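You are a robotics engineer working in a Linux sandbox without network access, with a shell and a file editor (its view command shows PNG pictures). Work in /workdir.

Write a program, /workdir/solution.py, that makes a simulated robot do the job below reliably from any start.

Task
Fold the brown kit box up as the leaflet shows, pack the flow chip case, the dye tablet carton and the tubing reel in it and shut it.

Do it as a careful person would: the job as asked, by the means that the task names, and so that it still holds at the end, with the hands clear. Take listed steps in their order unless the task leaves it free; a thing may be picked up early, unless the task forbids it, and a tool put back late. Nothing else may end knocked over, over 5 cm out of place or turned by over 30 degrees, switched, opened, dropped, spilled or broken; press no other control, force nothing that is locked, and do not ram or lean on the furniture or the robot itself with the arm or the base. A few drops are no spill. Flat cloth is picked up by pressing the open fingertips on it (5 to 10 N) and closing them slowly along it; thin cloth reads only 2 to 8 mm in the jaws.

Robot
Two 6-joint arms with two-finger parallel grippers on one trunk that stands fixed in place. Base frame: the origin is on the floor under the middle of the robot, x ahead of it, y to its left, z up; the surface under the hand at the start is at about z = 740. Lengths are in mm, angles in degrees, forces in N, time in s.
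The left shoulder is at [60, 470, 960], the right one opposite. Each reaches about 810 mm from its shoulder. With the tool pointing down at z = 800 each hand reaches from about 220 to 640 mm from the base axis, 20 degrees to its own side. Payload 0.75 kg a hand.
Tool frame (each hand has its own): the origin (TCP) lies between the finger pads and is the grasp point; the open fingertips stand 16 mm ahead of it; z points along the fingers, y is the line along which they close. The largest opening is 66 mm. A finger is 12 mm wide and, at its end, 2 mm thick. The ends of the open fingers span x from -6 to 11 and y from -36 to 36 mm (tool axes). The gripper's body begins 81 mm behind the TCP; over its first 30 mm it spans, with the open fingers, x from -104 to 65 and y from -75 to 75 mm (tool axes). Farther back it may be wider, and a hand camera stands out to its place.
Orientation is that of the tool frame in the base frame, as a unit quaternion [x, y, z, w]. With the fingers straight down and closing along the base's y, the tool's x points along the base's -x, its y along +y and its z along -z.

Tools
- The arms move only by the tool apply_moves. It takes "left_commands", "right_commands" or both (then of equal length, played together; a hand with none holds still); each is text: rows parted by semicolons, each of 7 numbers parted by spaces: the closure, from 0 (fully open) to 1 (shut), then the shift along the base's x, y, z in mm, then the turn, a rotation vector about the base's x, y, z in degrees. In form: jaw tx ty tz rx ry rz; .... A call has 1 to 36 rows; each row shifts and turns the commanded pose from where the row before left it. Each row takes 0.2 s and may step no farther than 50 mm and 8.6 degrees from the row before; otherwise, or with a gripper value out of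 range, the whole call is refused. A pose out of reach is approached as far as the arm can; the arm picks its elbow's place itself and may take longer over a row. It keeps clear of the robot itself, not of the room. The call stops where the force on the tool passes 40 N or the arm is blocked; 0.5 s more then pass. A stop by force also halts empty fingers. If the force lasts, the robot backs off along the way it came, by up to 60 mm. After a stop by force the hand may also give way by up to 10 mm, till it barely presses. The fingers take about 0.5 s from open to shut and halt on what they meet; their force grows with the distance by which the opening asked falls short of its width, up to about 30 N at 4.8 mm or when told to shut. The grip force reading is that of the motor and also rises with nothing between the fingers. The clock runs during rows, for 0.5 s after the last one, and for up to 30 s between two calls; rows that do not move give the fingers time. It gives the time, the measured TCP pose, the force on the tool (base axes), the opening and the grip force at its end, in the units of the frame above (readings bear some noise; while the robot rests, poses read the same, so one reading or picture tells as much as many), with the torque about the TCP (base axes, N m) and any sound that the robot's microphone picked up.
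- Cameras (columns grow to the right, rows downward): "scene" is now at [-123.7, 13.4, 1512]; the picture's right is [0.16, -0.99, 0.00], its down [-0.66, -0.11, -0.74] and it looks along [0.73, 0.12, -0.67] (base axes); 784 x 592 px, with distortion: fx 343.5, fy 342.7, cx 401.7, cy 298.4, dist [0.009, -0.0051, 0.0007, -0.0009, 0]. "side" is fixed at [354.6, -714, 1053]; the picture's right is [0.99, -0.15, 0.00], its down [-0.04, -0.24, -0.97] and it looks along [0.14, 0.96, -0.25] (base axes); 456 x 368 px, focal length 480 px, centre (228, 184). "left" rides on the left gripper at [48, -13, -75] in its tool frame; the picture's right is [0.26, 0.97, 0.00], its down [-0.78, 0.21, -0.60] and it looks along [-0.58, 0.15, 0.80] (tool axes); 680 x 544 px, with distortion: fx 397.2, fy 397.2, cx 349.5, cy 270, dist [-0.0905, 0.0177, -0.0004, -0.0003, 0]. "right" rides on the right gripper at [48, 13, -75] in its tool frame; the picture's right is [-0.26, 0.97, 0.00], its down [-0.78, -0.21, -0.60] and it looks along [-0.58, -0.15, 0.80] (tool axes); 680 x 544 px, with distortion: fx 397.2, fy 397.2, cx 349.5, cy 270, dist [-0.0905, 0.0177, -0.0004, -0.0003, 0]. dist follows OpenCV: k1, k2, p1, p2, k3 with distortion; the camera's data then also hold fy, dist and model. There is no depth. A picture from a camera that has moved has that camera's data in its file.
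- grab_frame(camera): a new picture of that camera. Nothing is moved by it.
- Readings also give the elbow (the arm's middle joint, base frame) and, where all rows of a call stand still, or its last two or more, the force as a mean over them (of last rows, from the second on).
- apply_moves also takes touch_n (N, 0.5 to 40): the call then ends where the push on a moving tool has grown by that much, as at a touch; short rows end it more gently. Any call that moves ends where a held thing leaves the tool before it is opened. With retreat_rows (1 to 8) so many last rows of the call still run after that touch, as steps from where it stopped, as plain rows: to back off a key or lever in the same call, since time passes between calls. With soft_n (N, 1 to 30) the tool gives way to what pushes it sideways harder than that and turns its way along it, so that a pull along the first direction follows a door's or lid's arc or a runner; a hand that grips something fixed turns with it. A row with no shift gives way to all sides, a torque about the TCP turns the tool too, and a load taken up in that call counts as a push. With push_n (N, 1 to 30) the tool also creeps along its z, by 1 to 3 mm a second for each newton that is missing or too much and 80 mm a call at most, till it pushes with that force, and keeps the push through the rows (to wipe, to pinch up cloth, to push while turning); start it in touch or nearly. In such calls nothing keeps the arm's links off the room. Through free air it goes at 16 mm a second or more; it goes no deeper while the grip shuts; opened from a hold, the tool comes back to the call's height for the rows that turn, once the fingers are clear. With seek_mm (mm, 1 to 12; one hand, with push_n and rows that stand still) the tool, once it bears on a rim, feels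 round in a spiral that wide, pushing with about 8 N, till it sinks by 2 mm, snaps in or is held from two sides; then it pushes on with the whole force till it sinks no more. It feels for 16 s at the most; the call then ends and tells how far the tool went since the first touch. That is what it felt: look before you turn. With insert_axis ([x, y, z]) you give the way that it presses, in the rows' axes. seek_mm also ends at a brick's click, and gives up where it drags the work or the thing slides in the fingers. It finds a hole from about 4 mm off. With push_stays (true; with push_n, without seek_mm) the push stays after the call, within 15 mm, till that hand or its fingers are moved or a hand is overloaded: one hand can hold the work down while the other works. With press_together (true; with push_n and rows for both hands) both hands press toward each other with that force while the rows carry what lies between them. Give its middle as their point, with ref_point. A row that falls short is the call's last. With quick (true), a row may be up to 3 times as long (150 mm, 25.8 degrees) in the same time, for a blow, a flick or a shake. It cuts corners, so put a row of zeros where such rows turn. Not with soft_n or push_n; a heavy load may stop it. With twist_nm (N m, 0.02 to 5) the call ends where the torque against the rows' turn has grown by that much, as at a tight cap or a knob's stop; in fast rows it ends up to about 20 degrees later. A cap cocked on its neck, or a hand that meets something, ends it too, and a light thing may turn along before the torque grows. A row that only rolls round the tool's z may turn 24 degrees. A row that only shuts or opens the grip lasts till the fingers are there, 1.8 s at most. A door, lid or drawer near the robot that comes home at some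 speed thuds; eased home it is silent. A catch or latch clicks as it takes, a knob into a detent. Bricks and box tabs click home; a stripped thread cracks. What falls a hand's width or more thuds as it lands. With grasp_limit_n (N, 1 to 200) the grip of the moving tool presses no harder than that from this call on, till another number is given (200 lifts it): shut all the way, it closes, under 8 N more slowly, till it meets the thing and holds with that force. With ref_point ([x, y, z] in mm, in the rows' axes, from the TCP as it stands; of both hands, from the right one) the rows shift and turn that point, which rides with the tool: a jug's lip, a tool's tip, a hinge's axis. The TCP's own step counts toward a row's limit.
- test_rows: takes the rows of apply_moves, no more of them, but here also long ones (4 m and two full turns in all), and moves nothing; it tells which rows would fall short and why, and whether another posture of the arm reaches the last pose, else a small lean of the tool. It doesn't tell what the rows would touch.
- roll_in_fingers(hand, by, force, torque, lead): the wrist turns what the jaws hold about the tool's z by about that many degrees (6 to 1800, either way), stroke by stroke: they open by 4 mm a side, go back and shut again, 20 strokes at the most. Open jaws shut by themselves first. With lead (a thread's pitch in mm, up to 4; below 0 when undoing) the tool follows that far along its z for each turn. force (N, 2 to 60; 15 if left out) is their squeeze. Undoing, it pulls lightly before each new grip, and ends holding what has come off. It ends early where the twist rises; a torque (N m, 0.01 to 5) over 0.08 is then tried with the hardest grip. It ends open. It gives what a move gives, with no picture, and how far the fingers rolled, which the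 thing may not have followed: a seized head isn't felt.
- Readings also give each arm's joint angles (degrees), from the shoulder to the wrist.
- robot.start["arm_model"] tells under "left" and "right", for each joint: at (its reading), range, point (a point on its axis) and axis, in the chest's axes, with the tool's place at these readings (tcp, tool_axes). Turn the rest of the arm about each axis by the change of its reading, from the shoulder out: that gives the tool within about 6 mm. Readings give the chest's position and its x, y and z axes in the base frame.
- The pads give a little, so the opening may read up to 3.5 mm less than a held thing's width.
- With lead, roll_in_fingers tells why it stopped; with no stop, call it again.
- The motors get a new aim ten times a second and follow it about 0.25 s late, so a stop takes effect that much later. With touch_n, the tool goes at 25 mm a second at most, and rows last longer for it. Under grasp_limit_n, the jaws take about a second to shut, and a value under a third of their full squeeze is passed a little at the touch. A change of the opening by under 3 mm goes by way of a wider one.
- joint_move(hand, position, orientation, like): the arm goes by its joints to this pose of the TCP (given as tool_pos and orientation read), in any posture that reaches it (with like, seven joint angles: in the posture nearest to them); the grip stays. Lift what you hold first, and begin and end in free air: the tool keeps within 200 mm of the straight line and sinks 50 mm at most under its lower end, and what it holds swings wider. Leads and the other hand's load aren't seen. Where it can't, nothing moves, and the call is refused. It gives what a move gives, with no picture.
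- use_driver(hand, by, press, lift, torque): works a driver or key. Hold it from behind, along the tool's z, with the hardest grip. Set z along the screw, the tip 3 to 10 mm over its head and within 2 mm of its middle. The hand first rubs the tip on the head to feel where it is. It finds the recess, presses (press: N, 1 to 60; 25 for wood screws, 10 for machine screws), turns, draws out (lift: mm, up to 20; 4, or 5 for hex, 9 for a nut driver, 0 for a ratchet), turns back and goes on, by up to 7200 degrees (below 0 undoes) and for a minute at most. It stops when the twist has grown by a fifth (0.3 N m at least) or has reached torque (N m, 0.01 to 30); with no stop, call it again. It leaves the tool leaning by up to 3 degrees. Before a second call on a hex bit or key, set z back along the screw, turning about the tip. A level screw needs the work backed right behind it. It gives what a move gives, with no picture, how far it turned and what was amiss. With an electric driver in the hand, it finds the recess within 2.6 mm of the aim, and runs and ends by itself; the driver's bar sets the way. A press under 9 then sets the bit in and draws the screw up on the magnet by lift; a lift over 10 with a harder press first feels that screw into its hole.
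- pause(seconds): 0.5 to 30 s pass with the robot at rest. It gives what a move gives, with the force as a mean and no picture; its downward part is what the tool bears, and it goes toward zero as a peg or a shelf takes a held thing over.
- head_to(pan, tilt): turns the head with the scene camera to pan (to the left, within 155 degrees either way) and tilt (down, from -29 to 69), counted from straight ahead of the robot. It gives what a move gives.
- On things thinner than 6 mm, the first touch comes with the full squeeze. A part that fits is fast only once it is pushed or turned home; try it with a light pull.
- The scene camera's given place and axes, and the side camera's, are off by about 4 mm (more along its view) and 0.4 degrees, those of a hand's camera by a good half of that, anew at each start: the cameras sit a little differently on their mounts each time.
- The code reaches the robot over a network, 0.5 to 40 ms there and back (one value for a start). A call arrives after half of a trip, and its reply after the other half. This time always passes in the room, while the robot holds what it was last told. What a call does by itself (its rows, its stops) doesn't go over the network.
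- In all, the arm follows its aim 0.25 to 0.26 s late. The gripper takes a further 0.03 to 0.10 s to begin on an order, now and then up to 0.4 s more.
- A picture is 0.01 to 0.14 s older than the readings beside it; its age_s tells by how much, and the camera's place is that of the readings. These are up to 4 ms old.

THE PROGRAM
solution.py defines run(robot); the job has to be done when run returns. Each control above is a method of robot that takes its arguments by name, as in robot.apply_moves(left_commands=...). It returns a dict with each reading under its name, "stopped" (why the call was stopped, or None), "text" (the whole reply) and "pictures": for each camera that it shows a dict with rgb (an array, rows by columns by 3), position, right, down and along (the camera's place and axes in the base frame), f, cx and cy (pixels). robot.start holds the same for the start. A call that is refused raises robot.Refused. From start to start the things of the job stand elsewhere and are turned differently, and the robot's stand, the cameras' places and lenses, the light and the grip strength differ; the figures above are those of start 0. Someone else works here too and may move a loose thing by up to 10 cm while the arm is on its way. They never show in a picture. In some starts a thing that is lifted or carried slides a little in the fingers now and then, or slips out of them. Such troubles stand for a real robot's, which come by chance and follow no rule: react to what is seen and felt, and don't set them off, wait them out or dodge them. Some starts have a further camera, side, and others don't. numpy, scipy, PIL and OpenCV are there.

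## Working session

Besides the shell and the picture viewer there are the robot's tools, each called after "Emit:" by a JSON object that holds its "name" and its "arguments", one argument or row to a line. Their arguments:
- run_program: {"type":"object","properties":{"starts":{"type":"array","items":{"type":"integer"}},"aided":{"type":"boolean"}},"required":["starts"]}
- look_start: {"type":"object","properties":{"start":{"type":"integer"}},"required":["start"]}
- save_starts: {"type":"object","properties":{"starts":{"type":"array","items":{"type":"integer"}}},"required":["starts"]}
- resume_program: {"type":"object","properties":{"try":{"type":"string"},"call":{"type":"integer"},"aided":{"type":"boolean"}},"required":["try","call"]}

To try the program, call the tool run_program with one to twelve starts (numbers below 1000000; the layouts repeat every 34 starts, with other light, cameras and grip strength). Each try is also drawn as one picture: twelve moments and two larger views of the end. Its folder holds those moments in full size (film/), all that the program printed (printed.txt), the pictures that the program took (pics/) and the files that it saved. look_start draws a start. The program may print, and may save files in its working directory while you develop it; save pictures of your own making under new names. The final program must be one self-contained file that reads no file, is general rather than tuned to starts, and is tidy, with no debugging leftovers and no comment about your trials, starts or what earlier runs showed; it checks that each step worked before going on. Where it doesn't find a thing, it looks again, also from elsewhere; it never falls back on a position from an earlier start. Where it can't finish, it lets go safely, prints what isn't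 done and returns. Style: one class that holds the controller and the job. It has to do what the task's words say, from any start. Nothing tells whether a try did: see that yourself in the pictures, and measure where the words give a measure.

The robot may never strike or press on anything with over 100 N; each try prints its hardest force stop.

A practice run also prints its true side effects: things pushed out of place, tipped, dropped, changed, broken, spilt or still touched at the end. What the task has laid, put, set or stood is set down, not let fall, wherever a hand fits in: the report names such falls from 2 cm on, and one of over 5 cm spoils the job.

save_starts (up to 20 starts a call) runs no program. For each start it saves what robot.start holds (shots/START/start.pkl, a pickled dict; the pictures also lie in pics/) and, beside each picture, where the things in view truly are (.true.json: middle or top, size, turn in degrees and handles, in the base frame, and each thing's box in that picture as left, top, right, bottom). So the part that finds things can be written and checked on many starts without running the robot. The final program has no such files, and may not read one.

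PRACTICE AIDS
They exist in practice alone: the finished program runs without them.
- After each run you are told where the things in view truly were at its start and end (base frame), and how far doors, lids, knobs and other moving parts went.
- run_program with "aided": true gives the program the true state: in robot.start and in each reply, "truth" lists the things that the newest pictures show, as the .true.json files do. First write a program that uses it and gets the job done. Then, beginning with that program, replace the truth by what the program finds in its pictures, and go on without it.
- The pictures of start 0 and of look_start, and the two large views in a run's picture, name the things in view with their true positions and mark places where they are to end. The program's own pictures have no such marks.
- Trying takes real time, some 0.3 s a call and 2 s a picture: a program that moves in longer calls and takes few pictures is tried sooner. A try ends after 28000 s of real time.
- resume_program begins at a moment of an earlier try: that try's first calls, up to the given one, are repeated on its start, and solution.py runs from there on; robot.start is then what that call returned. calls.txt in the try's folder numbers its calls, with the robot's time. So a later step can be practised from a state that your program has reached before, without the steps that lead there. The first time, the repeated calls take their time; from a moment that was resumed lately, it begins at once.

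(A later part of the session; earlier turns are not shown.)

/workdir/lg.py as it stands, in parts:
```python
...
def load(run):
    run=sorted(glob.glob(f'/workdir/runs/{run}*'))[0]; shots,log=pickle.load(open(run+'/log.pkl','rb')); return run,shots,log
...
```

```bash
cd /workdir && cat dev/main.py dev/dbg.py e22.py build.py n.sh ed.py
```

```text
    # ------------------------------------------------------------------ moving things

    def sliding(self, hold, source, goal):
        """A task: take this hold of what lies in the frame source, slide it into the frame goal and let go."""
        way_there, T = difference(source, goal)[[0, 1, 2, 5]], inverse(self.box) @ source
        frames = [T @ flat(*part * way_there) @ inverse(T) for part in steps(0, 1, 0.25)]

        def make(*values):
            path = hold[0](*values)
            back = [way._replace(folds=None) for way in path[::-1]]
            return path + [placed(T, back)[0] for T in frames[1:-1]] + placed(frames[-1], back)
        return make, hold[1]

    def fingering(self, name, source):
        """A task: press both fingertips on top of a thing."""
        length, width, height = SIZES[name]

        def make(flip, lean, twist):
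            way = Way(np.zeros(3), turn(EZ, twist + 90 * flip) @ turn(EY, lean) @ DOWN, length - 26)
            way = raised(way, height / 2 - lowest(way))
            return placed(inverse(self.box) @ source, [raised(way, 12), way, way._replace(force=-4 * EZ)])
        return make, [(-45, 0, 45), (-100, 0, 100) if length == width else (-15, 0, 15)]

    def slide(self, plan):
        self.note('slide', plan.hand, plan.cost, np.round(plan.values) if plan.hand else '')
        if plan.cost > HARDEST:
            raise RuntimeError("the hands cannot slide it")
        paths = {hand: placed(self.box, path) for hand, path in ((plan.hand, plan.path), (OTHER[plan.hand], plan.hold)) if path}
        for hand, path in paths.items():
            self.travel(hand, path[0], 3)
        self.move(paths, 6)
        self.park(*paths)

    def slide_box(self, goal):
        """Slide the box by its front wall, or while that lies flat by both its ends."""
        if self.angles["inner"] > 60:
            self.slide(self.choose(HANDS, *self.sliding(self.front_grip(), self.box, goal)))
        else:
            holds = [self.pressing("base", (-60, 0, 60), vs, 5) for vs in ((-170, -150, -40), (85, 105, 115))]
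            self.slide(self.team(self.roles()[:1], *[self.sliding(hold, self.box, goal) for hold in holds]))
        self.box = goal
        self.track(CAMERAS)

    def carrying(self, name, source, goal):
        """A task: take a thing across its width and set it down at the goal, turned any way, or else in its place in the box."""
        length, width, height = SIZES[name]
        source, disc, boxed = inverse(self.box) @ source, length == width, goal is None
        goal = flat(*SLOTS[name], CARD + height / 2, 0) if boxed else inverse(self.box) @ goal

        def make(flip, lean, twist, spin):
            grip = Way(np.zeros(3), turn(EZ, twist * disc + 90 + 90 * flip) @ turn(EY, lean) @ DOWN, min(width + 22, OPENING))
            grip = raised(grip, (1.5 if disc else 4) - height / 2 - lowest(grip))
            take, = placed(source, [grip])
            give, = placed(goal @ flat(0, 0, 0, 180 * round(spin / 180) if boxed and not disc else spin), [drawn(grip, 0, width + 8)])
            return [take, raised(take, 25), raised(give, 65 if boxed else 25), give]
        return make, [(-40, 0, 40), (-100, 0, 100), (-180, 0, 180)]

    def find_things(self, *cameras):
        """Look for the things with these cameras, till all are seen."""
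        self.things = {}
        for camera in cameras:
            if len(self.things) < len(SIZES):
                cam = self.look(camera)
                found = {name: self.find_thing(cam, name) for name in SIZES if name not in self.things}
                self.things.update({name: T for name, T in found.items() if T is not None})
        self.packed = {name for name, T in self.things.items() if np.abs(carry(inverse(self.box), T[:3, 3])).max() < 70}

    def move_thing(self, name, goal=None):
        """Pick a thing up after a close look at it and set it down at the goal. One that lies too far off is slid nearer."""
        source, (length, width, height) = self.things.pop(name), SIZES[name]
        if self.choose(HANDS, *self.carrying(name, source, source)).cost > 1:
            return self.slide(self.choose(HANDS, *self.sliding(self.fingering(name, source), source, self.free_spot(source, []))))
        plan = self.arrange(lambda: self.choose(HANDS, *self.carrying(name, source, goal), tries=600))
        hand = plan.hand
        self.travel(hand, self.backed(hand, self.viewpoint(hand, source[:3, 3], self.box[:3, :3] @ plan.path[0].R, 150), 35, 0), 8)
        seen = self.find_thing(self.look(hand), name)
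        if seen is None or np.linalg.norm((seen - source)[:3, 3]) > 25:
            raise RuntimeError(f"the {name} is not where it was")
        seen = seen @ flat(0, 0, 0, 180 * round((heading(source) - heading(seen)) / 180))
        self.note('seen', difference(source, seen)[[0, 1, 5]], self.score)
        take, lifted, over, give = placed(self.box, self.carrying(name, seen, goal)[0](*plan.values))
        self.reach(hand, [lifted])
        self.move({hand: [take]}, 6)
        if self.miss(hand)[2] > 7:
            raise RuntimeError(f"the fingers have come down on the {name}")
        take, lifted, over, held = (drawn(way, 0, 0.0) for way in (take, lifted, over, give))
        self.move({hand: [take] * 6}, 45, grasp_limit_n=15)
        self.check_grip(hand, name)
        self.move({hand: [lifted]}, 8)
        self.check_grip(hand, name)
        self.travel(hand, over, 1.5, length)
        self.check_grip(hand, name)
        self.follow(hand, [raised(held, 22), raised(held, -1)], 7)
        self.move({hand: [give] * 3 + [drawn(give, over.p[2] - give.p[2], give.opening)]}, 8, grasp_limit_n=200)

    def check_grip(self, hand, name):
        if self.reply[hand + "_opening"] < 10:
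            raise RuntimeError(f"the {name} is not in the fingers")

    def free_spot(self, source, zones):
        """The nearest place within easy reach that is clear of these zones, the blank, the leaflet and the things."""
        spots = TOP_VIEW[55:115:3, 35:-35:3].reshape(-1, 3)
        apart = np.linalg.norm(spots[:, None, :2] - self.room_points()[::3, :2], axis=2).min(1)
        room = np.min([apart - 105, within(self.table, spots) - 70]
                      + [-within(zone, spots) - 45 for zone in zones + [footprint(self.box)]], 0)
        x, y, _ = spots[np.argmin(np.linalg.norm(spots - source[:3, 3], axis=1) - 20 * np.minimum(room, 0))]
        return flat(x, y, source[2, 3], heading(source))

    # ------------------------------------------------------------------ the job

    def withdraw(self):
        """Let go of whatever is held and draw both hands back along their fingers."""
        for hand in HANDS:
            way = self.aim[hand]
            if np.linalg.norm(way.p - self.park_pose(hand).p) > 5:
                way = drawn(way, 0, min(max(way.opening, self.reply[hand + "_opening"] + 12), OPENING))
                with contextlib.suppress(RuntimeError):
                    self.move({hand: [way, way, self.backed(hand, way, 5, 45)]}, 8, grasp_limit_n=200)

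    def attempt(self, action, *arguments):
        """Do something, let go if it goes wrong, and take the hands out of the way."""
        self.note('DO', action.__name__, *[a for a in arguments if np.isscalar(a)])
        try:
            action(*arguments)
        except RuntimeError as setback:
            print("Setback:", setback)
            self.note('SETBACK', setback)
            self.withdraw()
        self.angles["tipped"] = 0
        self.park(*HANDS)

    def fold(self, name, least, action, *arguments, peak=None):
        """Fold a panel, again and farther if need be, till it is seen to rest at this angle at least."""
        for attempt in range(4):
            if self.angles[name] >= least:
                return
            self.attempt(action, *arguments, *[peak + 4 * attempt] if peak else [])
            self.track(CAMERAS, name)
        if self.angles[name] < least - 5:
            raise RuntimeError(f"the {name} panel does not stay folded")

    def station(self):
        """Where the blank is best folded: lying across, between the hands, on the table and clear of the leaflet."""
        side = -np.sign(self.box[1, 1])

        def fault(at):
            box = flat(at[0], side * at[1], self.box[2, 3], 90 + 90 * side + at[2])
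            gap = -within(footprint(box), self.leaflet[self.leaflet[:, 2] < TABLE_Z + 5]).max(initial=-999)
            edge = within(self.table, carry(box, [(0, -180, 0), (0, 315, 0)])).min()
            hindering = within(carry(box, WORK_ZONE), [T[:3, 3] for T in self.things.values()]) > -25
            return (np.sum(((np.array(at) - (392, 60, 0)) / (25, 20, 8)) ** 2) + 0.4 * hindering.sum()
                    + 10 * short(gap, 90) + 100 * short(gap, 25) + 100 * short(edge, 125)), box

        return min(map(fault, itertools.product(range(300, 460, 5), range(30, 91, 10), range(-16, 17, 4))), key=lambda f: f[0])[1]

    def survey(self):
        """Find the blank, the table and the leaflet, turning the head if need be."""
        for pan, tilt in ((0, 55), (25, 55), (-25, 55), (0, 40)):
            self.reply = self.robot.head_to(pan=pan, tilt=tilt)
            cam = self.look("scene")
            if self.find_blank(cam):
                return self.find_room(cam)
        raise RuntimeError("the box is not to be seen")

    def make_room(self):
        """Put the things out of the way and slide the blank to its station."""
        self.find_things(*CAMERAS)
        goal = self.station()
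        self.note('station', goal[:2, 3], heading(goal))
        slides = 0
        for _ in range(10):
            swept = np.float32(np.vstack([footprint(self.box), footprint(goal)])[:, :2])
            zones = [carry(goal, WORK_ZONE), cv2.convexHull(swept)[:, 0]]
            hindering = [name for name, T in self.things.items() if max(within(zone, [T[:3, 3]]) for zone in zones) > -25]
            if hindering:
                source = self.things.pop(hindering[0])
                spot, self.things[hindering[0]] = self.free_spot(source, zones), source
                self.attempt(self.move_thing, hindering[0], spot)
            elif np.abs(difference(goal, self.box) / (7, 12, 9, 9, 9, 3)).max() > 1 + slides / 3:
                slides += 1
                self.attempt(self.slide_box, goal)
            else:
                return
            self.find_things(*CAMERAS)

    def fold_tray(self):
        for name in ("side+", "side-"):
            if self.angles[name] < 18:
                self.fold("lid", 24, self.cock_lid, peak=70)
                self.fold(name, 18, self.start_side, name)
        for name in ("side+", "side-"):
            self.fold(name, 79, self.fold_side, name, peak=146)
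        for name in ("fear+", "fear-"):
            self.fold(name, 78, self.fold_ear, name, peak=150)
        self.fold("front", 30, self.raise_front)
        self.fold("front", 84, self.roll_over)
        for name in ("bear+", "bear-"):
            self.fold(name, 89, self.fold_ear, name, peak=161)

    def fold_lid(self):
        if self.angles["wing+"] < 25:
            self.fold("back", 22, self.raise_back)
        for name, s in (("wing+", 1), ("wing-", -1)):
            self.fold(name, 28, self.lead_panel, name, 24, np.sort(s * np.array([(26, 30, 33), (45, 75, 95)])), {name: 90}, {name: 50})
        self.fold("flap", 22, self.lead_panel, "flap", 20, [(-20, 0, 20), (-40, 0, 40)],
                  {"back": 5, "lid": 0, "flap": 90}, {"back": 5, "lid": 5, "flap": 50})
        for name in ("wing+", "wing-"):
            self.fold(name, 87, self.fold_on_lid, name, peak=153)
        self.fold("flap", 60, self.fold_on_lid, "flap", peak=114)
        self.fold("back", 22, self.raise_back)

    def pack(self):
        for _ in range(12):
            self.find_things(*CAMERAS)
            left = [name for name in SLOTS if name not in self.packed]
            if not left:
                return
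            self.attempt(self.move_thing, left[0])
            self.track(CAMERAS)
        raise RuntimeError("not all things are in the box")

    def prepare_arms(self):
        for hand in sorted(HANDS, key=lambda hand: -SIDE[hand] * self.aim[hand].p[1]):
            self.aim[hand] = self.park_pose(hand)
            self.posture[hand] = self.solve(hand, self.aim[hand])
            self.anchor(hand, self.posture[hand])
        self.survey()
        self.calibrate()


np.set_printoptions(precision=2, suppress=True, linewidth=200)
SHORT = {'right side':'side+','left side':'side-','right front ear':'fear+','left front ear':'fear-','right back ear':'bear+','left back ear':'bear-','front wall':'front','wall top':'top','inner wall':'inner','back wall':'back','lid':'lid','lid flap':'flap','right lid wing':'wing+','left lid wing':'wing-'}
def truth_angles(T):
    A = {SHORT[k[14:]]: t['now'] for k, t in T.items() if k[14:] in SHORT}
    for k, t in T.items():
        n = SHORT.get(k[14:], '')
        if 'ear' in n and 'side' + n[-1] not in A and 'brown kit box' in T:
            a = np.array(t['axis']) @ turn(EZ, T['brown kit box']['yaw']); s = 1 if n[-1] == '+' else -1
            a = a * s * (1 if n[0] == 'b' else -1); A['side' + n[-1]] = math.degrees(math.atan2(math.hypot(a[1], a[2]), s * a[0]))
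    return A
class Spy:
    def __init__(self, robot):
        self.r = robot; self.start = robot.start; self.n = 0; self.log = []; self.truth = {}; self.npic = 0
        self.eat(robot.start)
    def eat(self, r):
        self.fresh = [t['name'] for t in r.get('truth', [])]
        for t in r.get('truth', []): self.truth[t['name']] = t
    def __getattr__(self, k):
        def f(**kw):
            self.n += 1
            r = getattr(self.r, k)(**kw); self.eat(r)
            self.log.append((k, kw, {a: b for a, b in r.items() if a != 'pictures'}))
            for l in r['text'].splitlines():
                if 'sound' in l or 'heard' in l or 'microphone' in l: OUT.write('[%d] %s\n' % (self.n, l))
            return r
        return f
OUT = open('notes.txt', 'w')
class Dev(KitPacker):
    def __init__(self, robot):
        super().__init__(Spy(robot)); self.robot.Refused = robot.Refused; self.shots = []
    def note(self, *a):
        OUT.write('[%d] ' % self.robot.n + ' '.join('%.2f' % x if isinstance(x, float) else str(x) for x in a) + '\n'); OUT.flush()
    def true_box(self):
        b = self.robot.truth['brown kit box']; return pose(turn(EZ, b['yaw']), [*b['centre'][:2], TABLE_Z])
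    def true_angles(self):
        return truth_angles({k: self.robot.truth[k] for k in self.robot.fresh})
    def tell(self, tag, hand=None):
        s = ''
        if 'brown kit box' in self.robot.truth:
            b = self.robot.truth['brown kit box']
            s = 'box %d %d %d y%d t%d ' % (*b['centre'], b['yaw'], b['tilt']) + ' '.join('%s=%.1f' % kv for kv in sorted(self.true_angles().items()) if abs(kv[1]) > .25)
        if hand:
            s += ' | tip %s err %s F %s' % (carry(inverse(self.box), self.tip(hand)[:3, 3]).round(1), ((self.tip(hand)[:3, 3] - self.aim[hand][0]) @ self.box[:3, :3]).round(1), (np.array(self.reply[hand + '_force']) @ self.box[:3, :3]).round(1))
        self.note(tag, s)
    def say(self, tag, hand=None, cam='scene'):
        self.look(cam); self.report(tag, hand, self.true_angles())
    def report(self, tag, hand, now):
        last = self.__dict__.setdefault('said', {})
        b = self.robot.truth['brown kit box']; now['box'] = np.array([*b['centre'], b['yaw'], b['tilt']])
        now.update({k[:3]: np.array([*t['centre'], t['yaw'], t['tilt']]) for k, t in self.robot.truth.items() if k in SIZES})
        s = ' '.join('%s=%s' % (k, np.round(v).astype(int)) for k, v in sorted(now.items()) if np.abs(v - last.get(k, 0)).max() > .9)
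        last.update({k: v for k, v in now.items() if np.abs(v - last.get(k, 0)).max() > .9})
        if hand: s += ' | err %s F %s o %.0f' % (((self.tip(hand)[:3, 3] - self.aim[hand][0]) @ self.box[:3, :3]).round(1), (np.array(self.reply[hand + '_force']) @ self.box[:3, :3]).round().astype(int), self.reply[hand + '_opening'])
        self.note(tag, s)
    def cheat(self, seen):
        got = truth_angles(seen); self.angles.update(got)
        A, B = [], []
        for k, t in seen.items():
            if k[14:] in SHORT and 'wing' not in k:
                A.append(hinge_frame(SHORT[k[14:]], self.angles)[:3, 3]); B.append(t['pivot'])
        T = self.true_box()
        x = least_squares(lambda x: (carry(nudged(T, [x[0], x[1], 0, 0, 0, x[2]]), A) - B)[:, :2].ravel(), np.zeros(3)).x
        T = nudged(T, [x[0], x[1], 0, 0, 0, x[2]])
        if 'bias' not in self.__dict__: self.bias = self.box @ inverse(T)
        self.box = self.bias @ T
    def track(self, cameras, *names):
        seen = {}
        for c in cameras:
            self.look(c); seen.update(self.shots[-1]['truth']); self.shots[-1]['track'] = (tuple(cameras), names)
        self.cheat(seen)
        if len(cameras) == 3: self.report('=>', None, truth_angles(seen)); self.mark(str(self.robot.n))
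    def why(self, hand, path, other):
        out = {}
        for loc in path:
            way, = placed(self.box, [loc]); q = self.solve(hand, way); t, o = self.card_points(way.folds)
            if q is None: return 'no reach'
            for k, v in dict(q=short([*(JOINT_RANGE[1] - q), *(q - JOINT_RANGE[0]), q[4] - 12], 18), table=short((HAND_SHELL @ way.R[2]).min() + way.p[2] - TABLE_Z - 5, 25), room=short(clearance(way, self.room_points()), (12, 30)), hand=short(np.subtract(clearance(way, other), 12), 35), card=short(np.add(clearance(loc, o), (2, 0)), (6, 20)), own=short(np.add(clearance(loc, t), (7, 0)), (5, 15))).items(): out[k] = max(out.get(k, 0), v)
        return ' '.join('%s %.1f' % kv for kv in out.items() if kv[1] > .15)
    def state(self):
        s = {k: v for k, v in self.__dict__.items() if k not in ('robot', 'shots', 'reply')}
        s['aim'] = {h: tuple(w) for h, w in self.aim.items()}
        return pickle.loads(pickle.dumps(s))
    def look(self, name):
        cam = super().look(name)
        self.shots.append(dict({k: v for k, v in cam.items() if not (isinstance(v, np.ndarray) and v.size > 100)}, n=self.robot.n, state=self.state(), reply={k: v for k, v in self.reply.items() if k != 'pictures'}, truth={k: self.robot.truth[k] for k in self.robot.fresh}))
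        return cam
    def move(self, paths, *a, **k):
        super().move(paths, *a, **k)
        self.robot.log[-1][2]['ctl'] = {h: (self.command[h], self.way[h], self.posture[h] - self.trim[h], self.aim[h].force) for h in paths}
    def mark(self, tag):
        pickle.dump(self.state(), open('state_%s.pkl' % tag, 'wb')); tag.isdigit() or self.note('MARK ' + tag, 't', self.reply.get('time_s'))
    def restore(self, blob, n):
        self.__dict__.update(pickle.loads(blob)); self.robot.n = n
        self.aim = {h: Way(*w) for h, w in self.aim.items()}
        if self.lead['left'].shape != LEAD.shape: self.lead = {h: LEAD.copy() for h in HANDS}; self.lags = {h: [] for h in HANDS}
    def finish(self):
        pickle.dump((self.shots, self.robot.log), open('log.pkl', 'wb'))
def run(robot):
    d = Dev(robot)
    try:
        if RESUME: d.restore(*RESUME)
        experiment(d)
    except Exception as e:
        import traceback; d.note('EXC', repr(e)[:150], [(f.name, f.lineno) for f in traceback.extract_tb(e.__traceback__)][:1:-1][:4]); print('EXCEPTION')
    d.finish()
tn=lambda a: math.tan(math.radians(a)); sn=lambda a: math.sin(math.radians(a)); cs=lambda a: math.cos(math.radians(a))
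def experiment(d):
    if not RESUME:
        d.prepare_arms(); d.note('cal', d.residual, difference(d.true_box(), d.box))
    d.track(CAMERAS)
    if d.angles['lid'] < 5: d.make_room()
    d.fold_tray(); d.fold_lid(); d.pack()
    d.fold('lid', 85, d.shut)
import sys,re,os
# build.py experiment.py [rundir tag]
src=''.join(open('dev/'+f).read() for f in ('kin.py','ctl.py','vis.py','plan.py','job.py','main.py','dbg.py') if os.path.exists('dev/'+f))+open(sys.argv[1]).read()
if len(sys.argv)>2:
    n=int(sys.argv[3]) if sys.argv[3].isdigit() else int(re.findall(r'\[(\d+)\] MARK %s '%re.escape(sys.argv[3]),open(f'runs/{sys.argv[2]}/notes.txt').read())[-1])
    src+='\nRESUME=(%r,%d)\n'%(open(f'runs/{sys.argv[2]}/state_{sys.argv[3]}.pkl','rb').read(),n); print('call',n)
else: src+='\nRESUME=None\n'
open('solution.py','w').write(src); compile(src,'s','exec')
#!/bin/bash
# compact notes of a run: n.sh run [first call] [last call]
python3 - "$@" <<'P'
import sys,re,glob
f=sorted(glob.glob('runs/%s/notes.txt'%(sys.argv[1].replace('_','_start') if len(sys.argv)>1 else '*')))[-1]; a,b=(list(map(int,sys.argv[2:]))+[0,9999][len(sys.argv[2:]):])
o=''
for l in open(f):
    m=re.match(r'\[(\d+)\] (.*)',l)
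    if not m or not a<=int(m[1])<=b: continue
    t=re.sub(r'\s+',' ',m[2]).replace('[ ','[').replace('. ',' ').replace('.]',']').replace(' | err ',' e').replace(' F [',' F[')
    o+='\n%s %s:'%(m[1],t[3:30]) if t.startswith('DO') else ' '+t[:170]+';'
print(o)
P
def sub(f,a,b,n=1):
    f='/workdir/dev/'+f+'.py'; s=open(f).read(); assert a in s,(f,a); open(f,'w').write(s.replace(a,b) if n==0 else s.replace(a,b,n))
def put(f,name,text,after=None):
    """replace (or add) the method or function of this name"""
    import re
    f='/workdir/dev/'+f+'.py'; s=open(f).read()
    def span(name):
        m=re.search(r'^( *)(@[\w.()]+\n *)?def %s\('%name,s,re.M)
        if not m: return None
        e=re.search(r'\n+(?= {0,%d}\S)'%len(m.group(1)),s[m.end():])
        return m.start(),(m.end()+e.start() if e else len(s.rstrip('\n')))
    sp=span(name); text=text.strip('\n'); gap='\n\n' if text.startswith(' ') else '\n\n\n'
    if sp and not text: s=s[:sp[0]]+s[sp[1]:].lstrip('\n')
    elif sp: s=s[:sp[0]]+text+s[sp[1]:]
    elif after: e=span(after)[1]; s=s[:e]+gap+text+s[e:]
    else: s=s.rstrip('\n')+gap+text+'\n'
    open(f,'w').write(s)
```

```bash
cd /workdir && ls runs | tail -8 && ls runs/048_start19 | head -70 | tr '\n' ' ' && ./n.sh 048_19
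```

```text
044_start2
045_start2
046_start2
047_start8
048_start13
048_start19
048_start5
048_start7
calls.txt film film.png log.pkl notes.txt pics printed.txt solution.py state_107.pkl state_127.pkl state_156.pkl state_178.pkl state_215.pkl state_251.pkl state_284.pkl state_317.pkl state_358.pkl state_38.pkl state_390.pkl state_434.pkl state_466.pkl state_498.pkl state_521.pkl state_529.pkl state_550.pkl state_571.pkl state_592.pkl state_613.pkl state_63.pkl state_652.pkl state_687.pkl state_720.pkl state_741.pkl state_762.pkl state_783.pkl state_804.pkl  cal 0.24 [-2.84 0.54 -0.11 0 0 0.22]; => box=[353 159 741 -173 0] dye=[382 411 749 -80 0] flo=[486 393 749 51 0] tub=[514 -248 749 7 0]; station [380 60] 180.00;
39 move_thing tubing reel: plan right 0.00 [-1 0 0 0]; seen [1.8 0.78 0 ] 2.0305262;
53 slide_box: slide left 0.13 [1 0 -150 0 0 0]; => box=[376 71 742 -180 0] tub=[545 -367 749 7 0];
64 cock_lid 70: plan right 0.10 [1 0 20 0 45]; slipped 10.00; pried box=[377 71 741 -180 0] flap=1 lid=7 e[-1.4 -1.9 0.3] F[-2 -1 -1] o 46; peak box=[377 70 741 -180 0] flap=3 lid=70 e[-1 -1.2 0.8] F[2 2 0] o 46; => box=[377 71 742 -180 0] flap=1 lid=34;
107 start_side side+: plan left 0.37 [1 -52 15 -20]; forked back=-1 box=[380 64 778 179 16] lid=17 side+=80 e[3.3 0.1 -0.4] F[3 -3 1] o 5; => box=[380 69 743 179 0] lid=22 side+=40;
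127 cock_lid 70: plan right 0.06 [1 0 20 0 45]; pried back=0 box=[380 69 741 179 0] e[-0.9 -0.2 0.8] F[1 1 0] o 65; peak flap=17 lid=77 e[5.9 -13.5 3.6] F[2 3 -1] o 45; => box=[379 64 742 -180 0] lid=33;
156 start_side side-: plan left 0.14 [1 33 15 35]; forked back=-2 box=[373 59 773 -179 14] lid=16 side-=74 e[-6.2 -4 2.3] F[-4 1 0] o 5; => box=[373 63 742 -178 0] lid=21 side-=36;
178 fold_side side+ 146: plan right 0.78 [1 13 0 26 45]; peak back=0 bear+=-14 box=[373 63 741 -178 0] fear+=-14 side+=141 e[3.1 -1.7 0.9] F[5 2 8] o 46; => bear+=-1 fear+=-1 side+=84;
215 fold_side side- 146: plan left 0.20 [-1 25 8 30 47]; peak bear-=-9 fear-=-9 side-=139 e[-4.9 -0.4 1.9] F[-5 0 4] o 49; => fear-=-1 side-=82;
251 fold_ear fear+ 150: plan left 0.06 [-1 44 35 -35 3]; peak bear-=-1 box=[375 65 742 -178 0] fear+=151 side+=85 e[-0.4 0.4 1 ] F[-2 0 -2] o 0; => fear+=89 lid=22 side+=84;
284 fold_ear fear- 150: plan left 0.52 [1 37 35 -1 1]; peak box=[374 67 741 -178 0] fear-=150 side-=84 e[-2.2 -0.7 0.1] F[1 -1 1] o 0; => fear-=88 side-=82;
317 raise_front: plan left 0.11 [-1 0 20 0 42]; slipped 5.00; pried inner=1 top=1 e[0.5 1.1 0.3] F[-2 1 -1] o 42; up box=[375 67 741 -178 0] fear-=90 front=90 inner=6 top=7 e[-1 0.8 0.8] F[1 -3 0] o 42; => box=[375 68 741 -178 0] fear-=88 front=43 inner=1 top=1;
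358 roll_over: plan left 0.72 [-1 0 20 0]; 100 box=[376 69 741 -178 0] fear+=110 fear-=106 front=92 inner=14 side+=83 top=60 e[-0.9 -1.5 6.1] F[5 -11 23] o 30; SETBACK a move ended early: stopped in row 2 (left hand): the force on the tool passed its limit at 43 N (the readings are from after the stop); the commanded pose is now; => box=[377 67 742 -179 0] fear+=89 fear-=88 front=52 inner=2 lid=24 top=32;
390 roll_over: plan left 0.74 [-1 0 20 0]; 100 box=[377 67 741 -179 0] fear+=95 fear-=95 front=89 inner=11 lid=18 side+=89 side-=89 top=87 e[0.8 -2.6 -0.7] F[2 -1 9] o 31; squeezed fear+=90 fear-=90 inner=62 side+=90 side-=90 top=97 e[-1.7 6.5 5.1] F[-2 5 -1] o 21; out inner=67 top=93 e[-1.8 -1.8 3 ] F[0 0 4] o 19; in fear+=92 fear-=92 front=91 inner=74 side+=89 side-=89 top=87 e[-2 14 10.2] F[2 3 10] o 25; out fear+=90 fear-=90 inner=108 top=69 e[-2.4 -5 2.8] F[2 -2 6] o 12; heard: click, click; in box=[378 67 741 -179 0] inner=101 top=80 e[-2.7 7.3 6.6] F[1 -1 7] o 14; => box=[377 67 742 -179 0] front=90 inner=99 lid=21;
434 fold_ear bear+ 161: plan right 0.13 [1 44 -30 -7 86]; peak bear+=159 box=[377 68 742 -179 0] e[-0.2 -1 -0.4] F[1 3 0] o 0; => inner=98 top=80;
466 fold_ear bear- 161: plan right 0.09 [1 44 -35 6 90]; peak bear+=94 bear-=159 box=[379 68 742 -179 0] inner=99 e[-0.7 0.4 0.3] F[3 3 0] o 0; => box=[380 68 742 -178 0] inner=98 lid=22;
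498 raise_back: plan right 0.00 [1 0 0]; peak bear-=94 box=[381 69 741 -178 0] fear+=91 fear-=91 front=90 lid=131 e[-2.6 3.1 0.3] F[5 8 4] o 66; => box=[381 67 741 -178 0] fear+=90 fear-=90 front=90 lid=70;
521 lead_panel wing+ 24: shift 4.95 [-28 -35 0] 0.40; slide left 0.08 [1 0 0]; => box=[354 20 742 -178 0] inner=97 lid=66 top=82; plan right 0.16 [-1 28 89]; peak box=[354 21 742 -177 0] e[-1.6 -0.5 1 ] F[2 4 0] o 0; => ;
550 lead_panel wing+ 24: plan right 0.53 [1 31 80]; peak box=[354 22 741 -178 0] top=83 wing+=88 e[1.3 -1.2 0.6] F[2 3 1] o 2; => box=[354 22 742 -178 0] wing+=49;
571 lead_panel wing- 24: plan right 0.20 [1 -32 -64]; peak box=[353 23 742 -177 0] wing-=88 e[-0.7 0.2 1.5] F[-3 -2 -1] o 2; => inner=96 wing-=49;
592 lead_panel flap 20: plan right 0.10 [1 0 0]; peak flap=86 lid=8 e[-0.5 0.6 1.6] F[1 1 2] o 2; => back=-1 box=[353 24 742 -177 0] flap=45 lid=18;
613 fold_on_lid wing+ 153: shift 0.95 [0 0 0] 0.95; plan right 0.95 [1 25 0 40 47]; peak back=-2 box=[353 23 742 -177 1] lid=2 wing+=157 e[-1.6 2.4 -1.4] F[3 1 3] o 48; => lid=9 wing+=94;
652 fold_on_lid wing- 153: plan right 0.52 [1 -17 24 -34 46]; peak box=[355 21 742 -178 0] lid=2 wing-=162 e[1.4 1.2 -3.5] F[-1 2 3] o 47; => box=[355 20 742 -178 1] lid=9 wing-=96;
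687 fold_on_lid flap 114: plan right 0.55 [1 -12 22 21 39]; peak box=[355 20 742 -177 0] flap=120 lid=2 e[1.1 -2.6 -0.5] F[1 4 1] o 39; => box=[355 20 742 -177 1] flap=70 lid=9;
720 raise_back: plan right 0.44 [1 0 0]; peak back=33 bear+=172 box=[361 24 741 -176 0] fear+=91 fear-=91 front=90 lid=126 wing+=107 wing-=107 e[-5.3 4.1 7.3] F[7 14 14] o 65; => back=13 bear+=102 bear-=102 box=[361 21 741 -175 0] fear+=90 fear-=90 front=90 lid=69 wing+=94 wing-=96;
741 raise_back: plan right 0.00 [1 0 0]; peak back=32 bear+=172 bear-=172 box=[369 26 741 -174 0] fear-=91 front=90 lid=126 wing+=104 wing-=105 e[-11.5 12.2 3.7] F[6 16 13] o 65; => back=12 bear+=103 bear-=103 box=[366 21 741 -174 0] fear-=90 front=90 lid=71 wing+=94 wing-=96;
762 raise_back: plan right 0.00 [1 0 0]; peak back=30 bear+=172 box=[378 30 741 -171 0] fear+=91 fear-=91 front=90 lid=126 wing+=103 wing-=104 e[-13.4 11.4 3.4] F[2 8 6] o 66; => back=13 bear+=103 box=[369 21 741 -173 0] fear+=90 fear-=90 front=90 lid=72 wing+=94 wing-=96;
783 raise_back: plan right 0.00 [1 0 0]; peak back=30 bear+=172 box=[382 31 741 -170 0] fear+=91 fear-=91 front=90 lid=126 wing+=103 wing-=105 e[-14.1 13.3 2.6] F[1 10 6] o 66; => back=13 bear+=103 box=[376 22 741 -170 0] fear+=90 fear-=90 front=90 lid=72 wing+=94 wing-=96; EXC RuntimeError('the back panel does not stay folded') [('fold', 1403), ('fold_lid', 1473)];
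```

```bash
cd /workdir && cat mont.py && cat dry.py && cat e19.py e20.py
```

```text
import sys
from PIL import Image
# mont.py out cols scale files[:x0,y0,x1,y1][@rot]
out,cols,sc=sys.argv[1],int(sys.argv[2]),float(sys.argv[3])
ims=[]
for f in sys.argv[4:]:
    rot=0
    if '@' in f: f,r=f.split('@'); rot=int(r)
    c=None
    if ':' in f: f,c=f.split(':'); c=tuple(map(int,c.split(',')))
    im=Image.open(f).convert('RGB')
    if c: im=im.crop(c)
    if rot: im=im.rotate(rot,expand=True)
    ims.append(im.resize((int(im.width*sc),int(im.height*sc)),Image.LANCZOS))
w=max(i.width for i in ims);h=max(i.height for i in ims)
W=Image.new('RGB',(w*cols,h*((len(ims)+cols-1)//cols)))
for i,im in enumerate(ims): W.paste(im,(w*(i%cols),h*(i//cols)))
W.save(out)
# dry run of the whole job against an ideal robot: dry.py starts... (V=1 for all notes)
import sys,pickle,os,time,io,re,numpy as np,multiprocessing as mp
sys.path.insert(0,'/workdir/dev'); from util import truth,start
os.makedirs('/tmp/dry',exist_ok=True)
src=''.join(open('dev/'+f+'.py').read() for f in ('kin','ctl','vis','plan','job','main')); os.chdir('/tmp/dry'); exec(compile(src,'src','exec'))
class D(KitPacker):
    score=0
    def read_angles(s,h): return s.posture[h]-s.trim[h] if h in s.trim else KitPacker.read_angles(s,h)
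    learn_lag=say=track=check_grip=lambda *a,**k:None
    def note(s,*a): s.log.append(a)
    def find_things(s,*a): s.things=dict(s.world)
    def find_thing(s,c,n): return s.world[n]
    def sliding(s,hold,source,goal):
        for n,T in s.world.items():
            if T is source: s.world[n]=goal; s.slid=1
        return super().sliding(hold,source,goal)
    def move_thing(s,n,goal=None):
        s.slid=0; super().move_thing(n,goal)
        if not s.slid: s.packed.add(n) if goal is None else s.world.update({n:goal})
    def attempt(s,action,*a):
        k=len(s.log); lid=s.angles['lid']; super().attempt(action,*a)
        if any(l[0]=='SETBACK' for l in s.log[k:]): return
        n=a[0] if a and isinstance(a[0],str) else ''
        s.angles.update({'cock_lid':{'lid':38},'start_side':{n:35,'lid':lid-5},'fold_side':{n:83},'fold_ear':{n:92},'raise_front':{'front':48,'top':10,'inner':8},'roll_over':FRONT_DONE,
          'raise_back':{'back':36,'lid':24},'lead_panel':{n:49} if n!='flap' else {n:45,'back':4,'lid':25},'fold_on_lid':{n:68 if n=='flap' else 92,'lid':lid-4},'shut':{'lid':92,'back':89,'flap':86}}.get(action.__name__,{}))
def job(k):
    st=start(k); T=truth(k)
    class R:
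        Refused=Exception; start=st
        def __getattr__(s,k): return lambda **kw: dict(st,stopped=None,text='',left_force=np.zeros(3),right_force=np.zeros(3))
    d=D(R()); d.log=[]; t=time.process_time(); sys.stdout=io.StringIO()
    d.world={n:flat(*T[n]['centre'],T[n]['yaw']) for n in SIZES}
    try:
        d.calibrate=lambda:0; d.prepare_arms(); d.look=d.find_blank=lambda *a:True
        d.make_room()
        if not os.environ.get('ROOM'): d.fold_tray(); d.fold_lid()
        else: d.angles.update(FRONT_DONE,**{'bear+':92,'bear-':92,'wing+':92,'wing-':92,'flap':68,'back':36,'lid':24})
        d.pack()
        if not os.environ.get('ROOM'): d.attempt(d.shut)
    except Exception as e:
        import traceback; d.log.append(('EXC',repr(e)[:120],[(f.name,f.lineno) for f in traceback.extract_tb(e.__traceback__)][:0:-1][:3]))
    out='%d (%.0fs):'%(k,time.process_time()-t); do=''
    for l in d.log:
        if l[0]=='DO': do=l[1][:6]+':'+''.join(x[:5] for x in l[2:3] if isinstance(x,str)); out+=' mv' if l[-1] is True else ''
        elif l[0] in('plan','slide','carry','travel'):
            c=[x for x in l if isinstance(x,float)][0]
            if c>.9 or os.environ.get('V') or l[0]=='slide' and 'move' in do: out+=' %s%s=%.1f'%(do,'' if l[0] in('plan','carry') else '/'+l[0],c)
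        elif l[0]=="seen": pass
        elif l[0]=='shift': out+=' %s<%.1f %d,%d,%d>'%(do,l[1],*l[2])
        elif l[0]=='station': out+=' @%d,%d,%d'%(*l[1],l[2]%360)
        else: out+=' [%s %s]'%(do,' '.join(map(str,l))[:200 if l[0]=='EXC' else 30])
    return out[:int(os.environ.get('W',400))]
for o in mp.Pool(2).imap(job,map(int,sys.argv[1:])): print(o)
def experiment(d):
    leaf(d); d.say('start'); d.cheat(); d.clicks=0; d.angles['bear-']=86
    d.fold_ear('bear+',162); d.step('b+','bear+')
    d.fold_ear('bear-',160); d.step('b-'); d.angles['bear-']=90
    d.fold_on_lid('wing+',156); d.step('W+','wing+')
    d.fold_on_lid('wing-',156); d.step('W-','wing-')
    d.fold_on_lid('flap',172); d.step('F','flap','back','lid')
    d.raise_back(); d.step('back2','back','lid','flap')
    d.shut(); d.step('shut')
def experiment(d):
    leaf(d); d.say('start'); d.cheat(); d.clicks=0
    d.fold_on_lid('flap',114); d.step('F','flap','back','lid')
    d.raise_back(); d.step('back2','back','lid','flap')
    d.shut(); d.step('shut','back','lid','flap')
```

View /workdir/runs/048_start19/film.png

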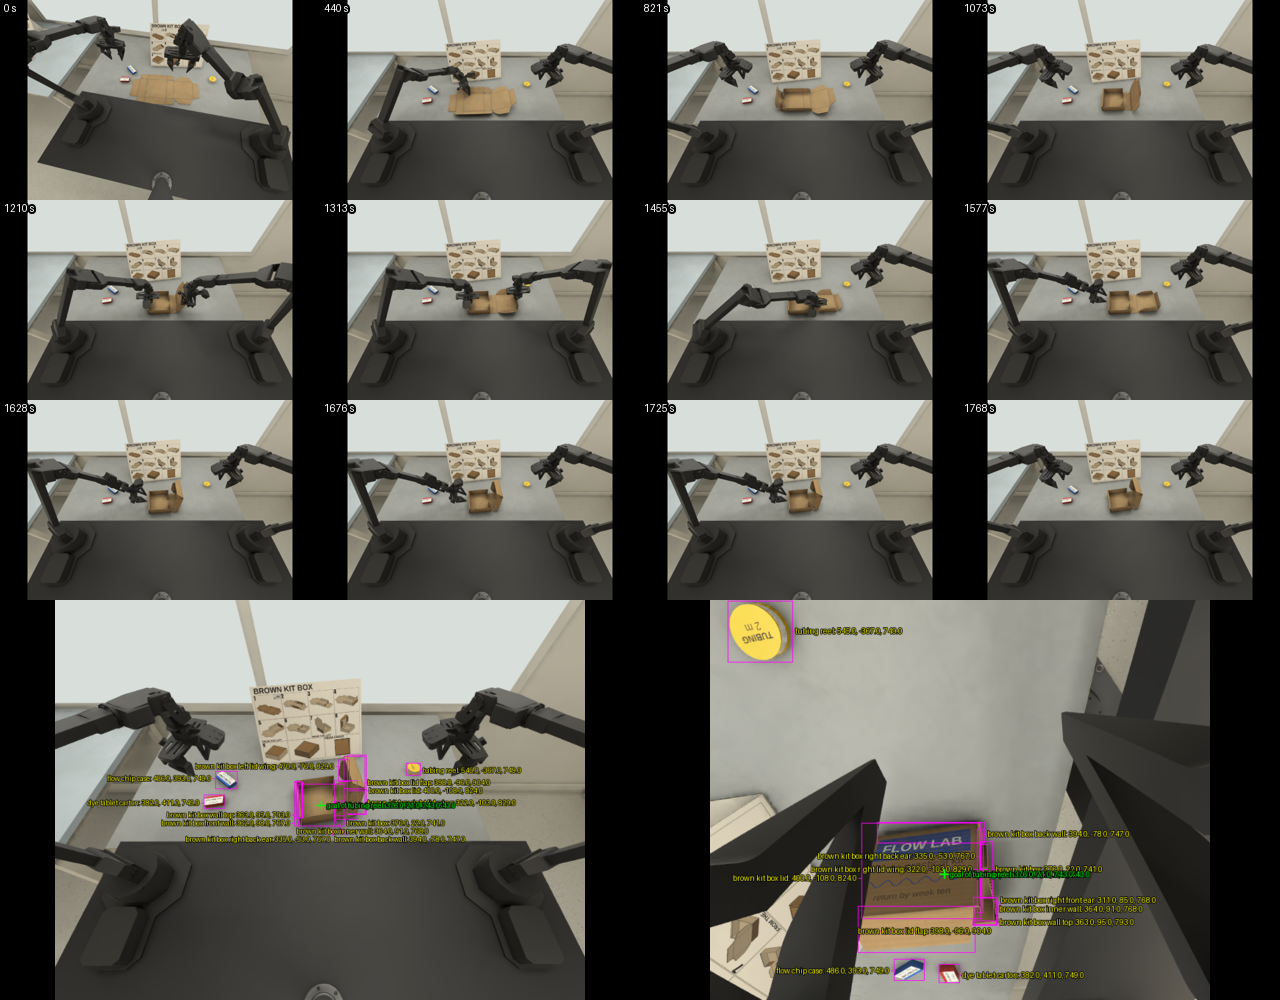

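```bash
cd /workdir && ./n.sh 048_5 430 9999; ./n.sh 046_2; cat runs/046_start2/printed.txt | tail -5; grep -n "def raise_back" -A14 runs/041_start2/solution.py | head -60
```

```text
 => fear+=88 fear-=88 front=44 inner=1 top=1;
435 roll_over: plan left 0.70 [-1 0 20 0]; 100 fear+=114 fear-=108 front=93 inner=11 side+=82 side-=81 top=60 e[-0.5 -1.9 5.8] F[6 -9 21] o 29; SETBACK a move ended early: stopped in row 2 (left hand): the force on the tool passed its limit at 44 N (the readings are from after the stop); the commanded pose is now; => box=[375 45 742 -179 0] fear+=88 fear-=88 front=52 inner=1 top=32;
469 roll_over: plan left 0.71 [-1 1 20 1]; 100 box=[375 45 741 -179 0] fear+=95 fear-=96 front=89 inner=10 side+=89 side-=89 top=86 e[1.5 -1.6 -1.5] F[2 0 9] o 31; squeezed fear+=90 fear-=90 inner=62 side+=90 side-=91 top=97 e[-1.1 6.8 3.8] F[-4 7 -1] o 22; out inner=103 side+=89 side-=89 top=71 e[-1.6 -4.4 1.7] F[1 -2 4] o 13; in front=90 inner=107 top=73 e[-1.8 7.4 6.6] F[3 -2 6] o 13; out top=71 e[-1.6 -4.5 -1.9] F[-2 3 1] o 12; heard: click, click; in box=[375 45 743 -179 1] inner=100 top=81 e[-1.3 7.4 5.9] F[4 -2 6] o 13; => box=[375 45 742 -179 0] front=90 inner=98;
513 fold_ear bear+ 161: plan right 0.13 [1 42 -29 -5 9]; peak bear+=156 box=[374 47 742 -178 0] e[1.3 -0.8 -0.2] F[1 3 1] o 0; => ;
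546 fold_ear bear- 161: plan right 0.12 [-1 41 -28 2 -61]; peak bear+=92 bear-=157 box=[377 48 742 -178 0] e[-0.6 0.4 0 ] F[2 2 0] o 0; => ;
578 raise_back: plan right 0.00 [1 0 0]; peak back=12 bear-=92 box=[379 48 741 -177 0] lid=130 e[-1.6 4.2 -1.2] F[4 7 3] o 66; => lid=70;
601 lead_panel wing+ 24: plan right 0.44 [1 32 86]; SETBACK the box has been moved; => ;
610 lead_panel wing+ 24: plan right 0.10 [1 29 76]; peak box=[379 50 741 -177 0] lid=71 top=82 wing+=89 e[1.8 0 -0.9] F[3 3 0] o 2; => lid=70 wing+=49;
631 lead_panel wing- 24: plan right 0.77 [1 -33 -78]; peak box=[379 51 742 -177 0] lid=68 wing-=89 e[0.5 0.6 0.5] F[-4 -3 -1] o 2; => box=[379 51 741 -177 0] inner=97 wing-=49;
652 lead_panel flap 20: plan right 0.08 [1 0 0]; peak box=[379 52 742 -177 0] flap=87 lid=7 e[0.1 0.2 0.8] F[2 3 2] o 2; => flap=46 lid=16;
673 fold_on_lid wing+ 153: plan right 0.36 [1 25 5 40 42]; peak back=-1 lid=1 wing+=157 e[-2.5 3.6 -1.2] F[3 1 3] o 44; => lid=8 wing+=93;
712 fold_on_lid wing- 153: plan right 0.44 [-1 -25 12 -22 35]; peak lid=0 wing-=157 e[1.3 0.6 -2.8] F[-4 1 2] o 36; => box=[379 51 742 -177 0] lid=8 wing-=93;
750 fold_on_lid flap 114: plan right 0.38 [1 2 25 8 44]; peak flap=115 lid=0 e[-0.7 -0 -1.2] F[1 4 0] o 44; => flap=67 lid=8;
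785 raise_back: plan right 0.44 [1 0 0]; peak back=33 bear+=172 box=[389 57 741 -174 0] fear+=91 fear-=91 front=90 lid=126 wing+=106 wing-=106 e[-6.1 5.8 6 ] F[7 12 11] o 65; => box=[387 51 741 -173 0] fear+=90 fear-=90 front=90 lid=70 wing+=93 wing-=93;
807 move_thing tubing reel: shift 2.33 [0 -35 0] 1.90; slide left 0.08 [1 0 0]; => back=13 bear+=101 box=[388 9 741 -173 0] lid=67; plan right 0.11 [-1 6 -19 20]; seen [1.45 2.05 0 ] 2.013263; => tub=[348 20 752 -127 0];
833 move_thing flow chip case: plan left 0.25 [1 22 0 -99]; seen [2.42 0.64 1.5 ] 1.2252452; => flo=[416 -13 752 -173 0];
855 move_thing dye tablet carto: slide left 0.20 [-1 -29 1]; => dye=[547 193 749 -102 0];
863 move_thing dye tablet carto: plan left 0.10 [-1 4 -39 85]; seen [-1.75 0.08 0.5 ] 1.2638537; => box=[387 10 741 -173 0] dye=[414 36 752 7 0] flo=[416 -16 752 -173 0] tub=[348 21 752 -127 0];
884 shut: plan right 0.13 [1 0 0]; upright back=31 bear-=172 box=[399 17 741 -171 0] dye=[422 53 752 20 0] fear+=91 fear-=91 flo=[430 17 752 -160 0] front=90 lid=126 tub=[359 27 752 -124 0] wing+=104 wing-; ajar back=9 bear+=166 bear-=166 box=[388 45 741 -174 0] dye=[410 79 752 19 0] fear+=90 flo=[417 42 752 -161 0] front=90 tub=[347 53 752 -126 0] wing+=102 wing-=101 e[0.7 ; bent box=[388 46 741 -174 0] fear-=90 flo=[418 42 752 -161 0] tub=[348 53 752 -126 0] e[3.7 4.8 1.9] F[1 -1 0] o 50; entered box=[394 64 741 -175 0] dye=[417 97 752 18 0] flo=[424 60 752 -162 0] tub=[354 72 752 -127 0] e[3.5 6.7 1.8] F[0 1 1] o 50; down back=8 box=[397 82 741 -175 0] dye=[419 114 752 18 0] flo=[426 77 752 -162 0] tub=[356 89 752 -127 0] e[-1.7 1.3 0.2] F[-1 2 -3] o 50; pressed box=[397 83 741 -175 0] dye=[419 115 752 18 0] flap=114 flo=[427 79 752 -162 0] tub=[357 90 752 -127 0] e[-2.9 -5 -8.8] F[-1 0 1] o 50; => bear+=103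 box=[393 87 741 -175 0] dye=[416 120 752 18 0] flap=72 flo=[423 83 752 -162 0] lid=74 tub=[353 95 752 -127 0] wing+=93;
922 shut: plan right 0.55 [1 0 0]; SETBACK the box has been moved; => ;
931 shut: plan right 0.11 [1 0 0]; upright back=23 bear-=170 box=[409 100 741 -171 0] dye=[429 134 752 22 0] fear+=91 fear-=91 flo=[439 97 752 -158 0] front=90 lid=126 tub=[368 105 752 -123 0] wing+=103 wi; ajar back=13 bear+=165 bear-=166 box=[387 127 741 -175 0] dye=[410 160 752 18 0] fear-=90 flo=[417 123 752 -162 0] front=90 lid=123 tub=[347 134 752 -127 0] wing+=102 win; bent back=14 box=[387 128 741 -175 0] fear+=90 lid=121 e[5.3 2.5 1.8] F[2 -1 1] o 50; entered back=12 box=[391 148 741 -175 0] dye=[413 181 752 18 0] flo=[421 144 752 -162 0] lid=123 tub=[350 155 752 -127 0] wing+=101 wing-=100 e[5.7 3.5 0.2] F[1 0 1] o 50; down back=9 bear-=168 box=[390 166 741 -175 0] dye=[413 199 752 18 0] flo=[420 162 752 -162 0] lid=126 tub=[349 174 752 -127 0] wing-=100 e[0.3 0.5 0.8] F[-1 1 -2] o 50; pressed back=5 bear+=146 bear-=147 box=[391 194 741 -175 0] dye=[415 226 752 18 0] flo=[421 189 752 -162 0] lid=111 tub=[350 201 752 -128 0] wing-=100 e[2.2 -3.2 -5.6] F[; => bear+=103 bear-=103 box=[390 197 741 -176 0] dye=[414 228 752 17 0] flo=[420 191 752 -163 0] tub=[349 204 752 -128 0] wing+=93;
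 start ; plan 0.26 right [1 0 0]; mid back=25 box=[408 14 742 -174 0] lid=41 e[1.5 -0.9 1.3] F[2 1 1] o 0; peak back=77 bear-=100 box=[410 17 741 -173 0] lid=56 e[-1.6 -0.8 1.6] F[1 3 2] o 66; => back2 back=36 box=[410 16 741 -173 0] inner=97 lid=24; MARK back2 t 1475.00; why | hold [-13 -71 58]; plan 1.67 right [1 -2 2]; upright back=87 bear-=93 lid=67 wing+=94 wing-=94 e[0.4 -0.1 -1.2] F[2 3 2] o 64; ajar back=90 box=[411 17 741 -173 0] flap=55 e[-0.6 -0.5 -0.3] F[-1 0 2] o 64; bent back=89 box=[410 17 741 -173 0] flap=102 lid=70 e[0.9 -0.3 0.5] F[1 -5 1] o 50; entered back=86 bear+=89 bear-=89 box=[409 39 741 -173 0] flap=133 lid=75 e[-0.4 0.5 1.7] F[0 -3 1] o 50; down box=[414 50 741 -174 0] flap=118 lid=78 e[-1.8 -3.2 -1.5] F[-2 -1 -2] o 50; pressed back=90 bear+=92 bear-=92 box=[413 53 741 -174 0] flap=88 lid=93 side-=90 e[2.7 -1.1 -2.1] F[1 -1 6] o 50; held back=89 bear+=90 bear-=90 flap=86 lid=94 side+=90 e[3 -0.6 -2.2] F[0 0 7] o 50; off back=88 e[1.5 1.2 1.4] F[-2 1 -2] o 50; => shut ; side {}; left {}; right {}; MARK shut t 1561.00;
```

```bash
cd /workdir && grep -n "def raise_back" -A16 runs/046_start2/solution.py | cut -c1-170; for r in 041 042 043 044 045; do echo $r; ./n.sh ${r}_2 | grep -o "\(mid\|peak\|=> back[0-9]*\) [^;]*back=[^;]*;" | head -4 | cut -c1-150; done; python3 -c "
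import pickle
sh,log=pickle.load(open('runs/048_start19/log.pkl','rb'))
import numpy as np
for i in range(503,521):
    k,kw,r=log[i]; print(i+1,k,[x for x in kw if 'comm' in x], r.get('right_tool_pos'), r.get('right_force'), r.get('right_opening'), r.get('left_force'))
"
```

```text
1025:    def raise_back(self):
1026-        with self.holding(self.team(self.roles()[1:], self.swinging((91, 35)), self.front_press())) as (_, hand, path, _, _):
1027-            self.travel(hand, path[0], 3)
1028-            self.move({hand: path[:6]}, 8)
1029-            self.say('mid', hand)
1030-            self.move({hand: path[6:]}, 8)
1031-            self.wait(3)
1032-            self.say('peak', hand)
1033-            self.ease_back(hand, path, "back", 38)
1034-            self.let_go(hand, 0, 110)
1035-
1036-    def shut(self):
1037-        """One hand spans the lid's crease and lowers the lid, while the other steadies the box and then tucks the flap in."""
1038-        front, hand = self.roles()
1039-        flap, poses = self.angles["flap"], [(91, 35), (91, 47), (90, 59), (89, 67), (89, 79), (89, 85)]
1040-
1041-        def tuck(R, along, back, lid, angle):
041
peak back=56 bear+=87 box=[405 13 748 -172 5] flap=-1 lid=44 top=82 e[-4.1 9.3 0 ] F[3 5 -2] o 3;
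=> back back=23 bear+=83 box=[405 13 741 -172 0] inner=98 lid=32;
peak back=27 box=[406 12 743 -172 1] lid=28 wing-=89 e[0.6 -0.2 0.5] F[-5 -1 -1] o 2;
peak back=0 box=[405 11 741 -173 0] flap=82 lid=22 e[-1.3 0.9 1.1] F[3 2 2] o 2;
042
=> back2 back=31 bear+=97 box=[415 13 741 -172 0] lid=25 wing+=95 wing-=95;
043
peak back=26 bear+=82 box=[396 169 741 -176 0] inner=94 lid=60 top=85 e[13.6 -11.8 2.2] F[2 4 0] o 66;
044
=> back2 back=36 bear+=98 box=[409 14 741 -173 0] lid=32;
045
=> back2 back=16 box=[407 14 741 -174 0] lid=24;
504 grab_frame [] None None None None
505 grab_frame [] None None None None
506 apply_moves ['right_commands'] [395.5, -265.3, 790.7] [0.5, 0.6, -0.1] 0.0 [-0.9, 2.2, 13.5]
507 apply_moves ['right_commands'] [389.9, -95.7, 874.5] [-2.2, -1.5, 1.5] 0.0 [-0.6, 1.6, 13.4]
508 apply_moves ['right_commands'] [389.0, 17.2, 849.6] [-4.7, -10.0, 7.4] 66.0 [0.2, 2.7, 12.7]
509 pause [] [389.6, 17.9, 850.0] [-4.7, -7.8, 4.5] 66.0 [-0.3, 2.3, 13.5]
510 grab_frame [] None None None None
511 apply_moves ['right_commands'] [389.9, -76.7, 871.7] [1.5, 1.7, -1.6] 23.4 [-0.6, 1.4, 13.2]
512 apply_moves ['right_commands'] [392.3, -169.9, 932.2] [2.6, 0.8, -1.3] 0.0 [-0.5, 2.0, 12.5]
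513 apply_moves ['left_commands'] [391.5, -170.4, 931.8] [0.9, 1.4, 0.0] 0.0 [1.4, -1.3, -2.2]
514 apply_moves ['left_commands'] [390.9, -171.1, 931.6] [1.7, 1.2, -0.9] 0.0 [0.0, -0.3, -0.7]
515 apply_moves ['left_commands'] [390.8, -171.3, 931.7] [2.6, 1.0, -1.0] 0.0 [0.5, -0.6, -0.6]
516 joint_move [] [390.7, -171.3, 931.8] [0.4, 1.8, -1.1] 0.0 [-0.7, -0.1, -0.2]
517 apply_moves ['right_commands'] [336.5, -345.4, 996.5] [0.2, -0.5, -0.5] 65.3 [1.5, 0.1, 0.4]
518 joint_move [] [336.7, -345.4, 997.0] [0.8, 0.0, -0.8] 65.3 [0.8, 0.5, 0.4]
519 grab_frame [] None None None None
520 grab_frame [] None None None None
521 grab_frame [] None None None None
```

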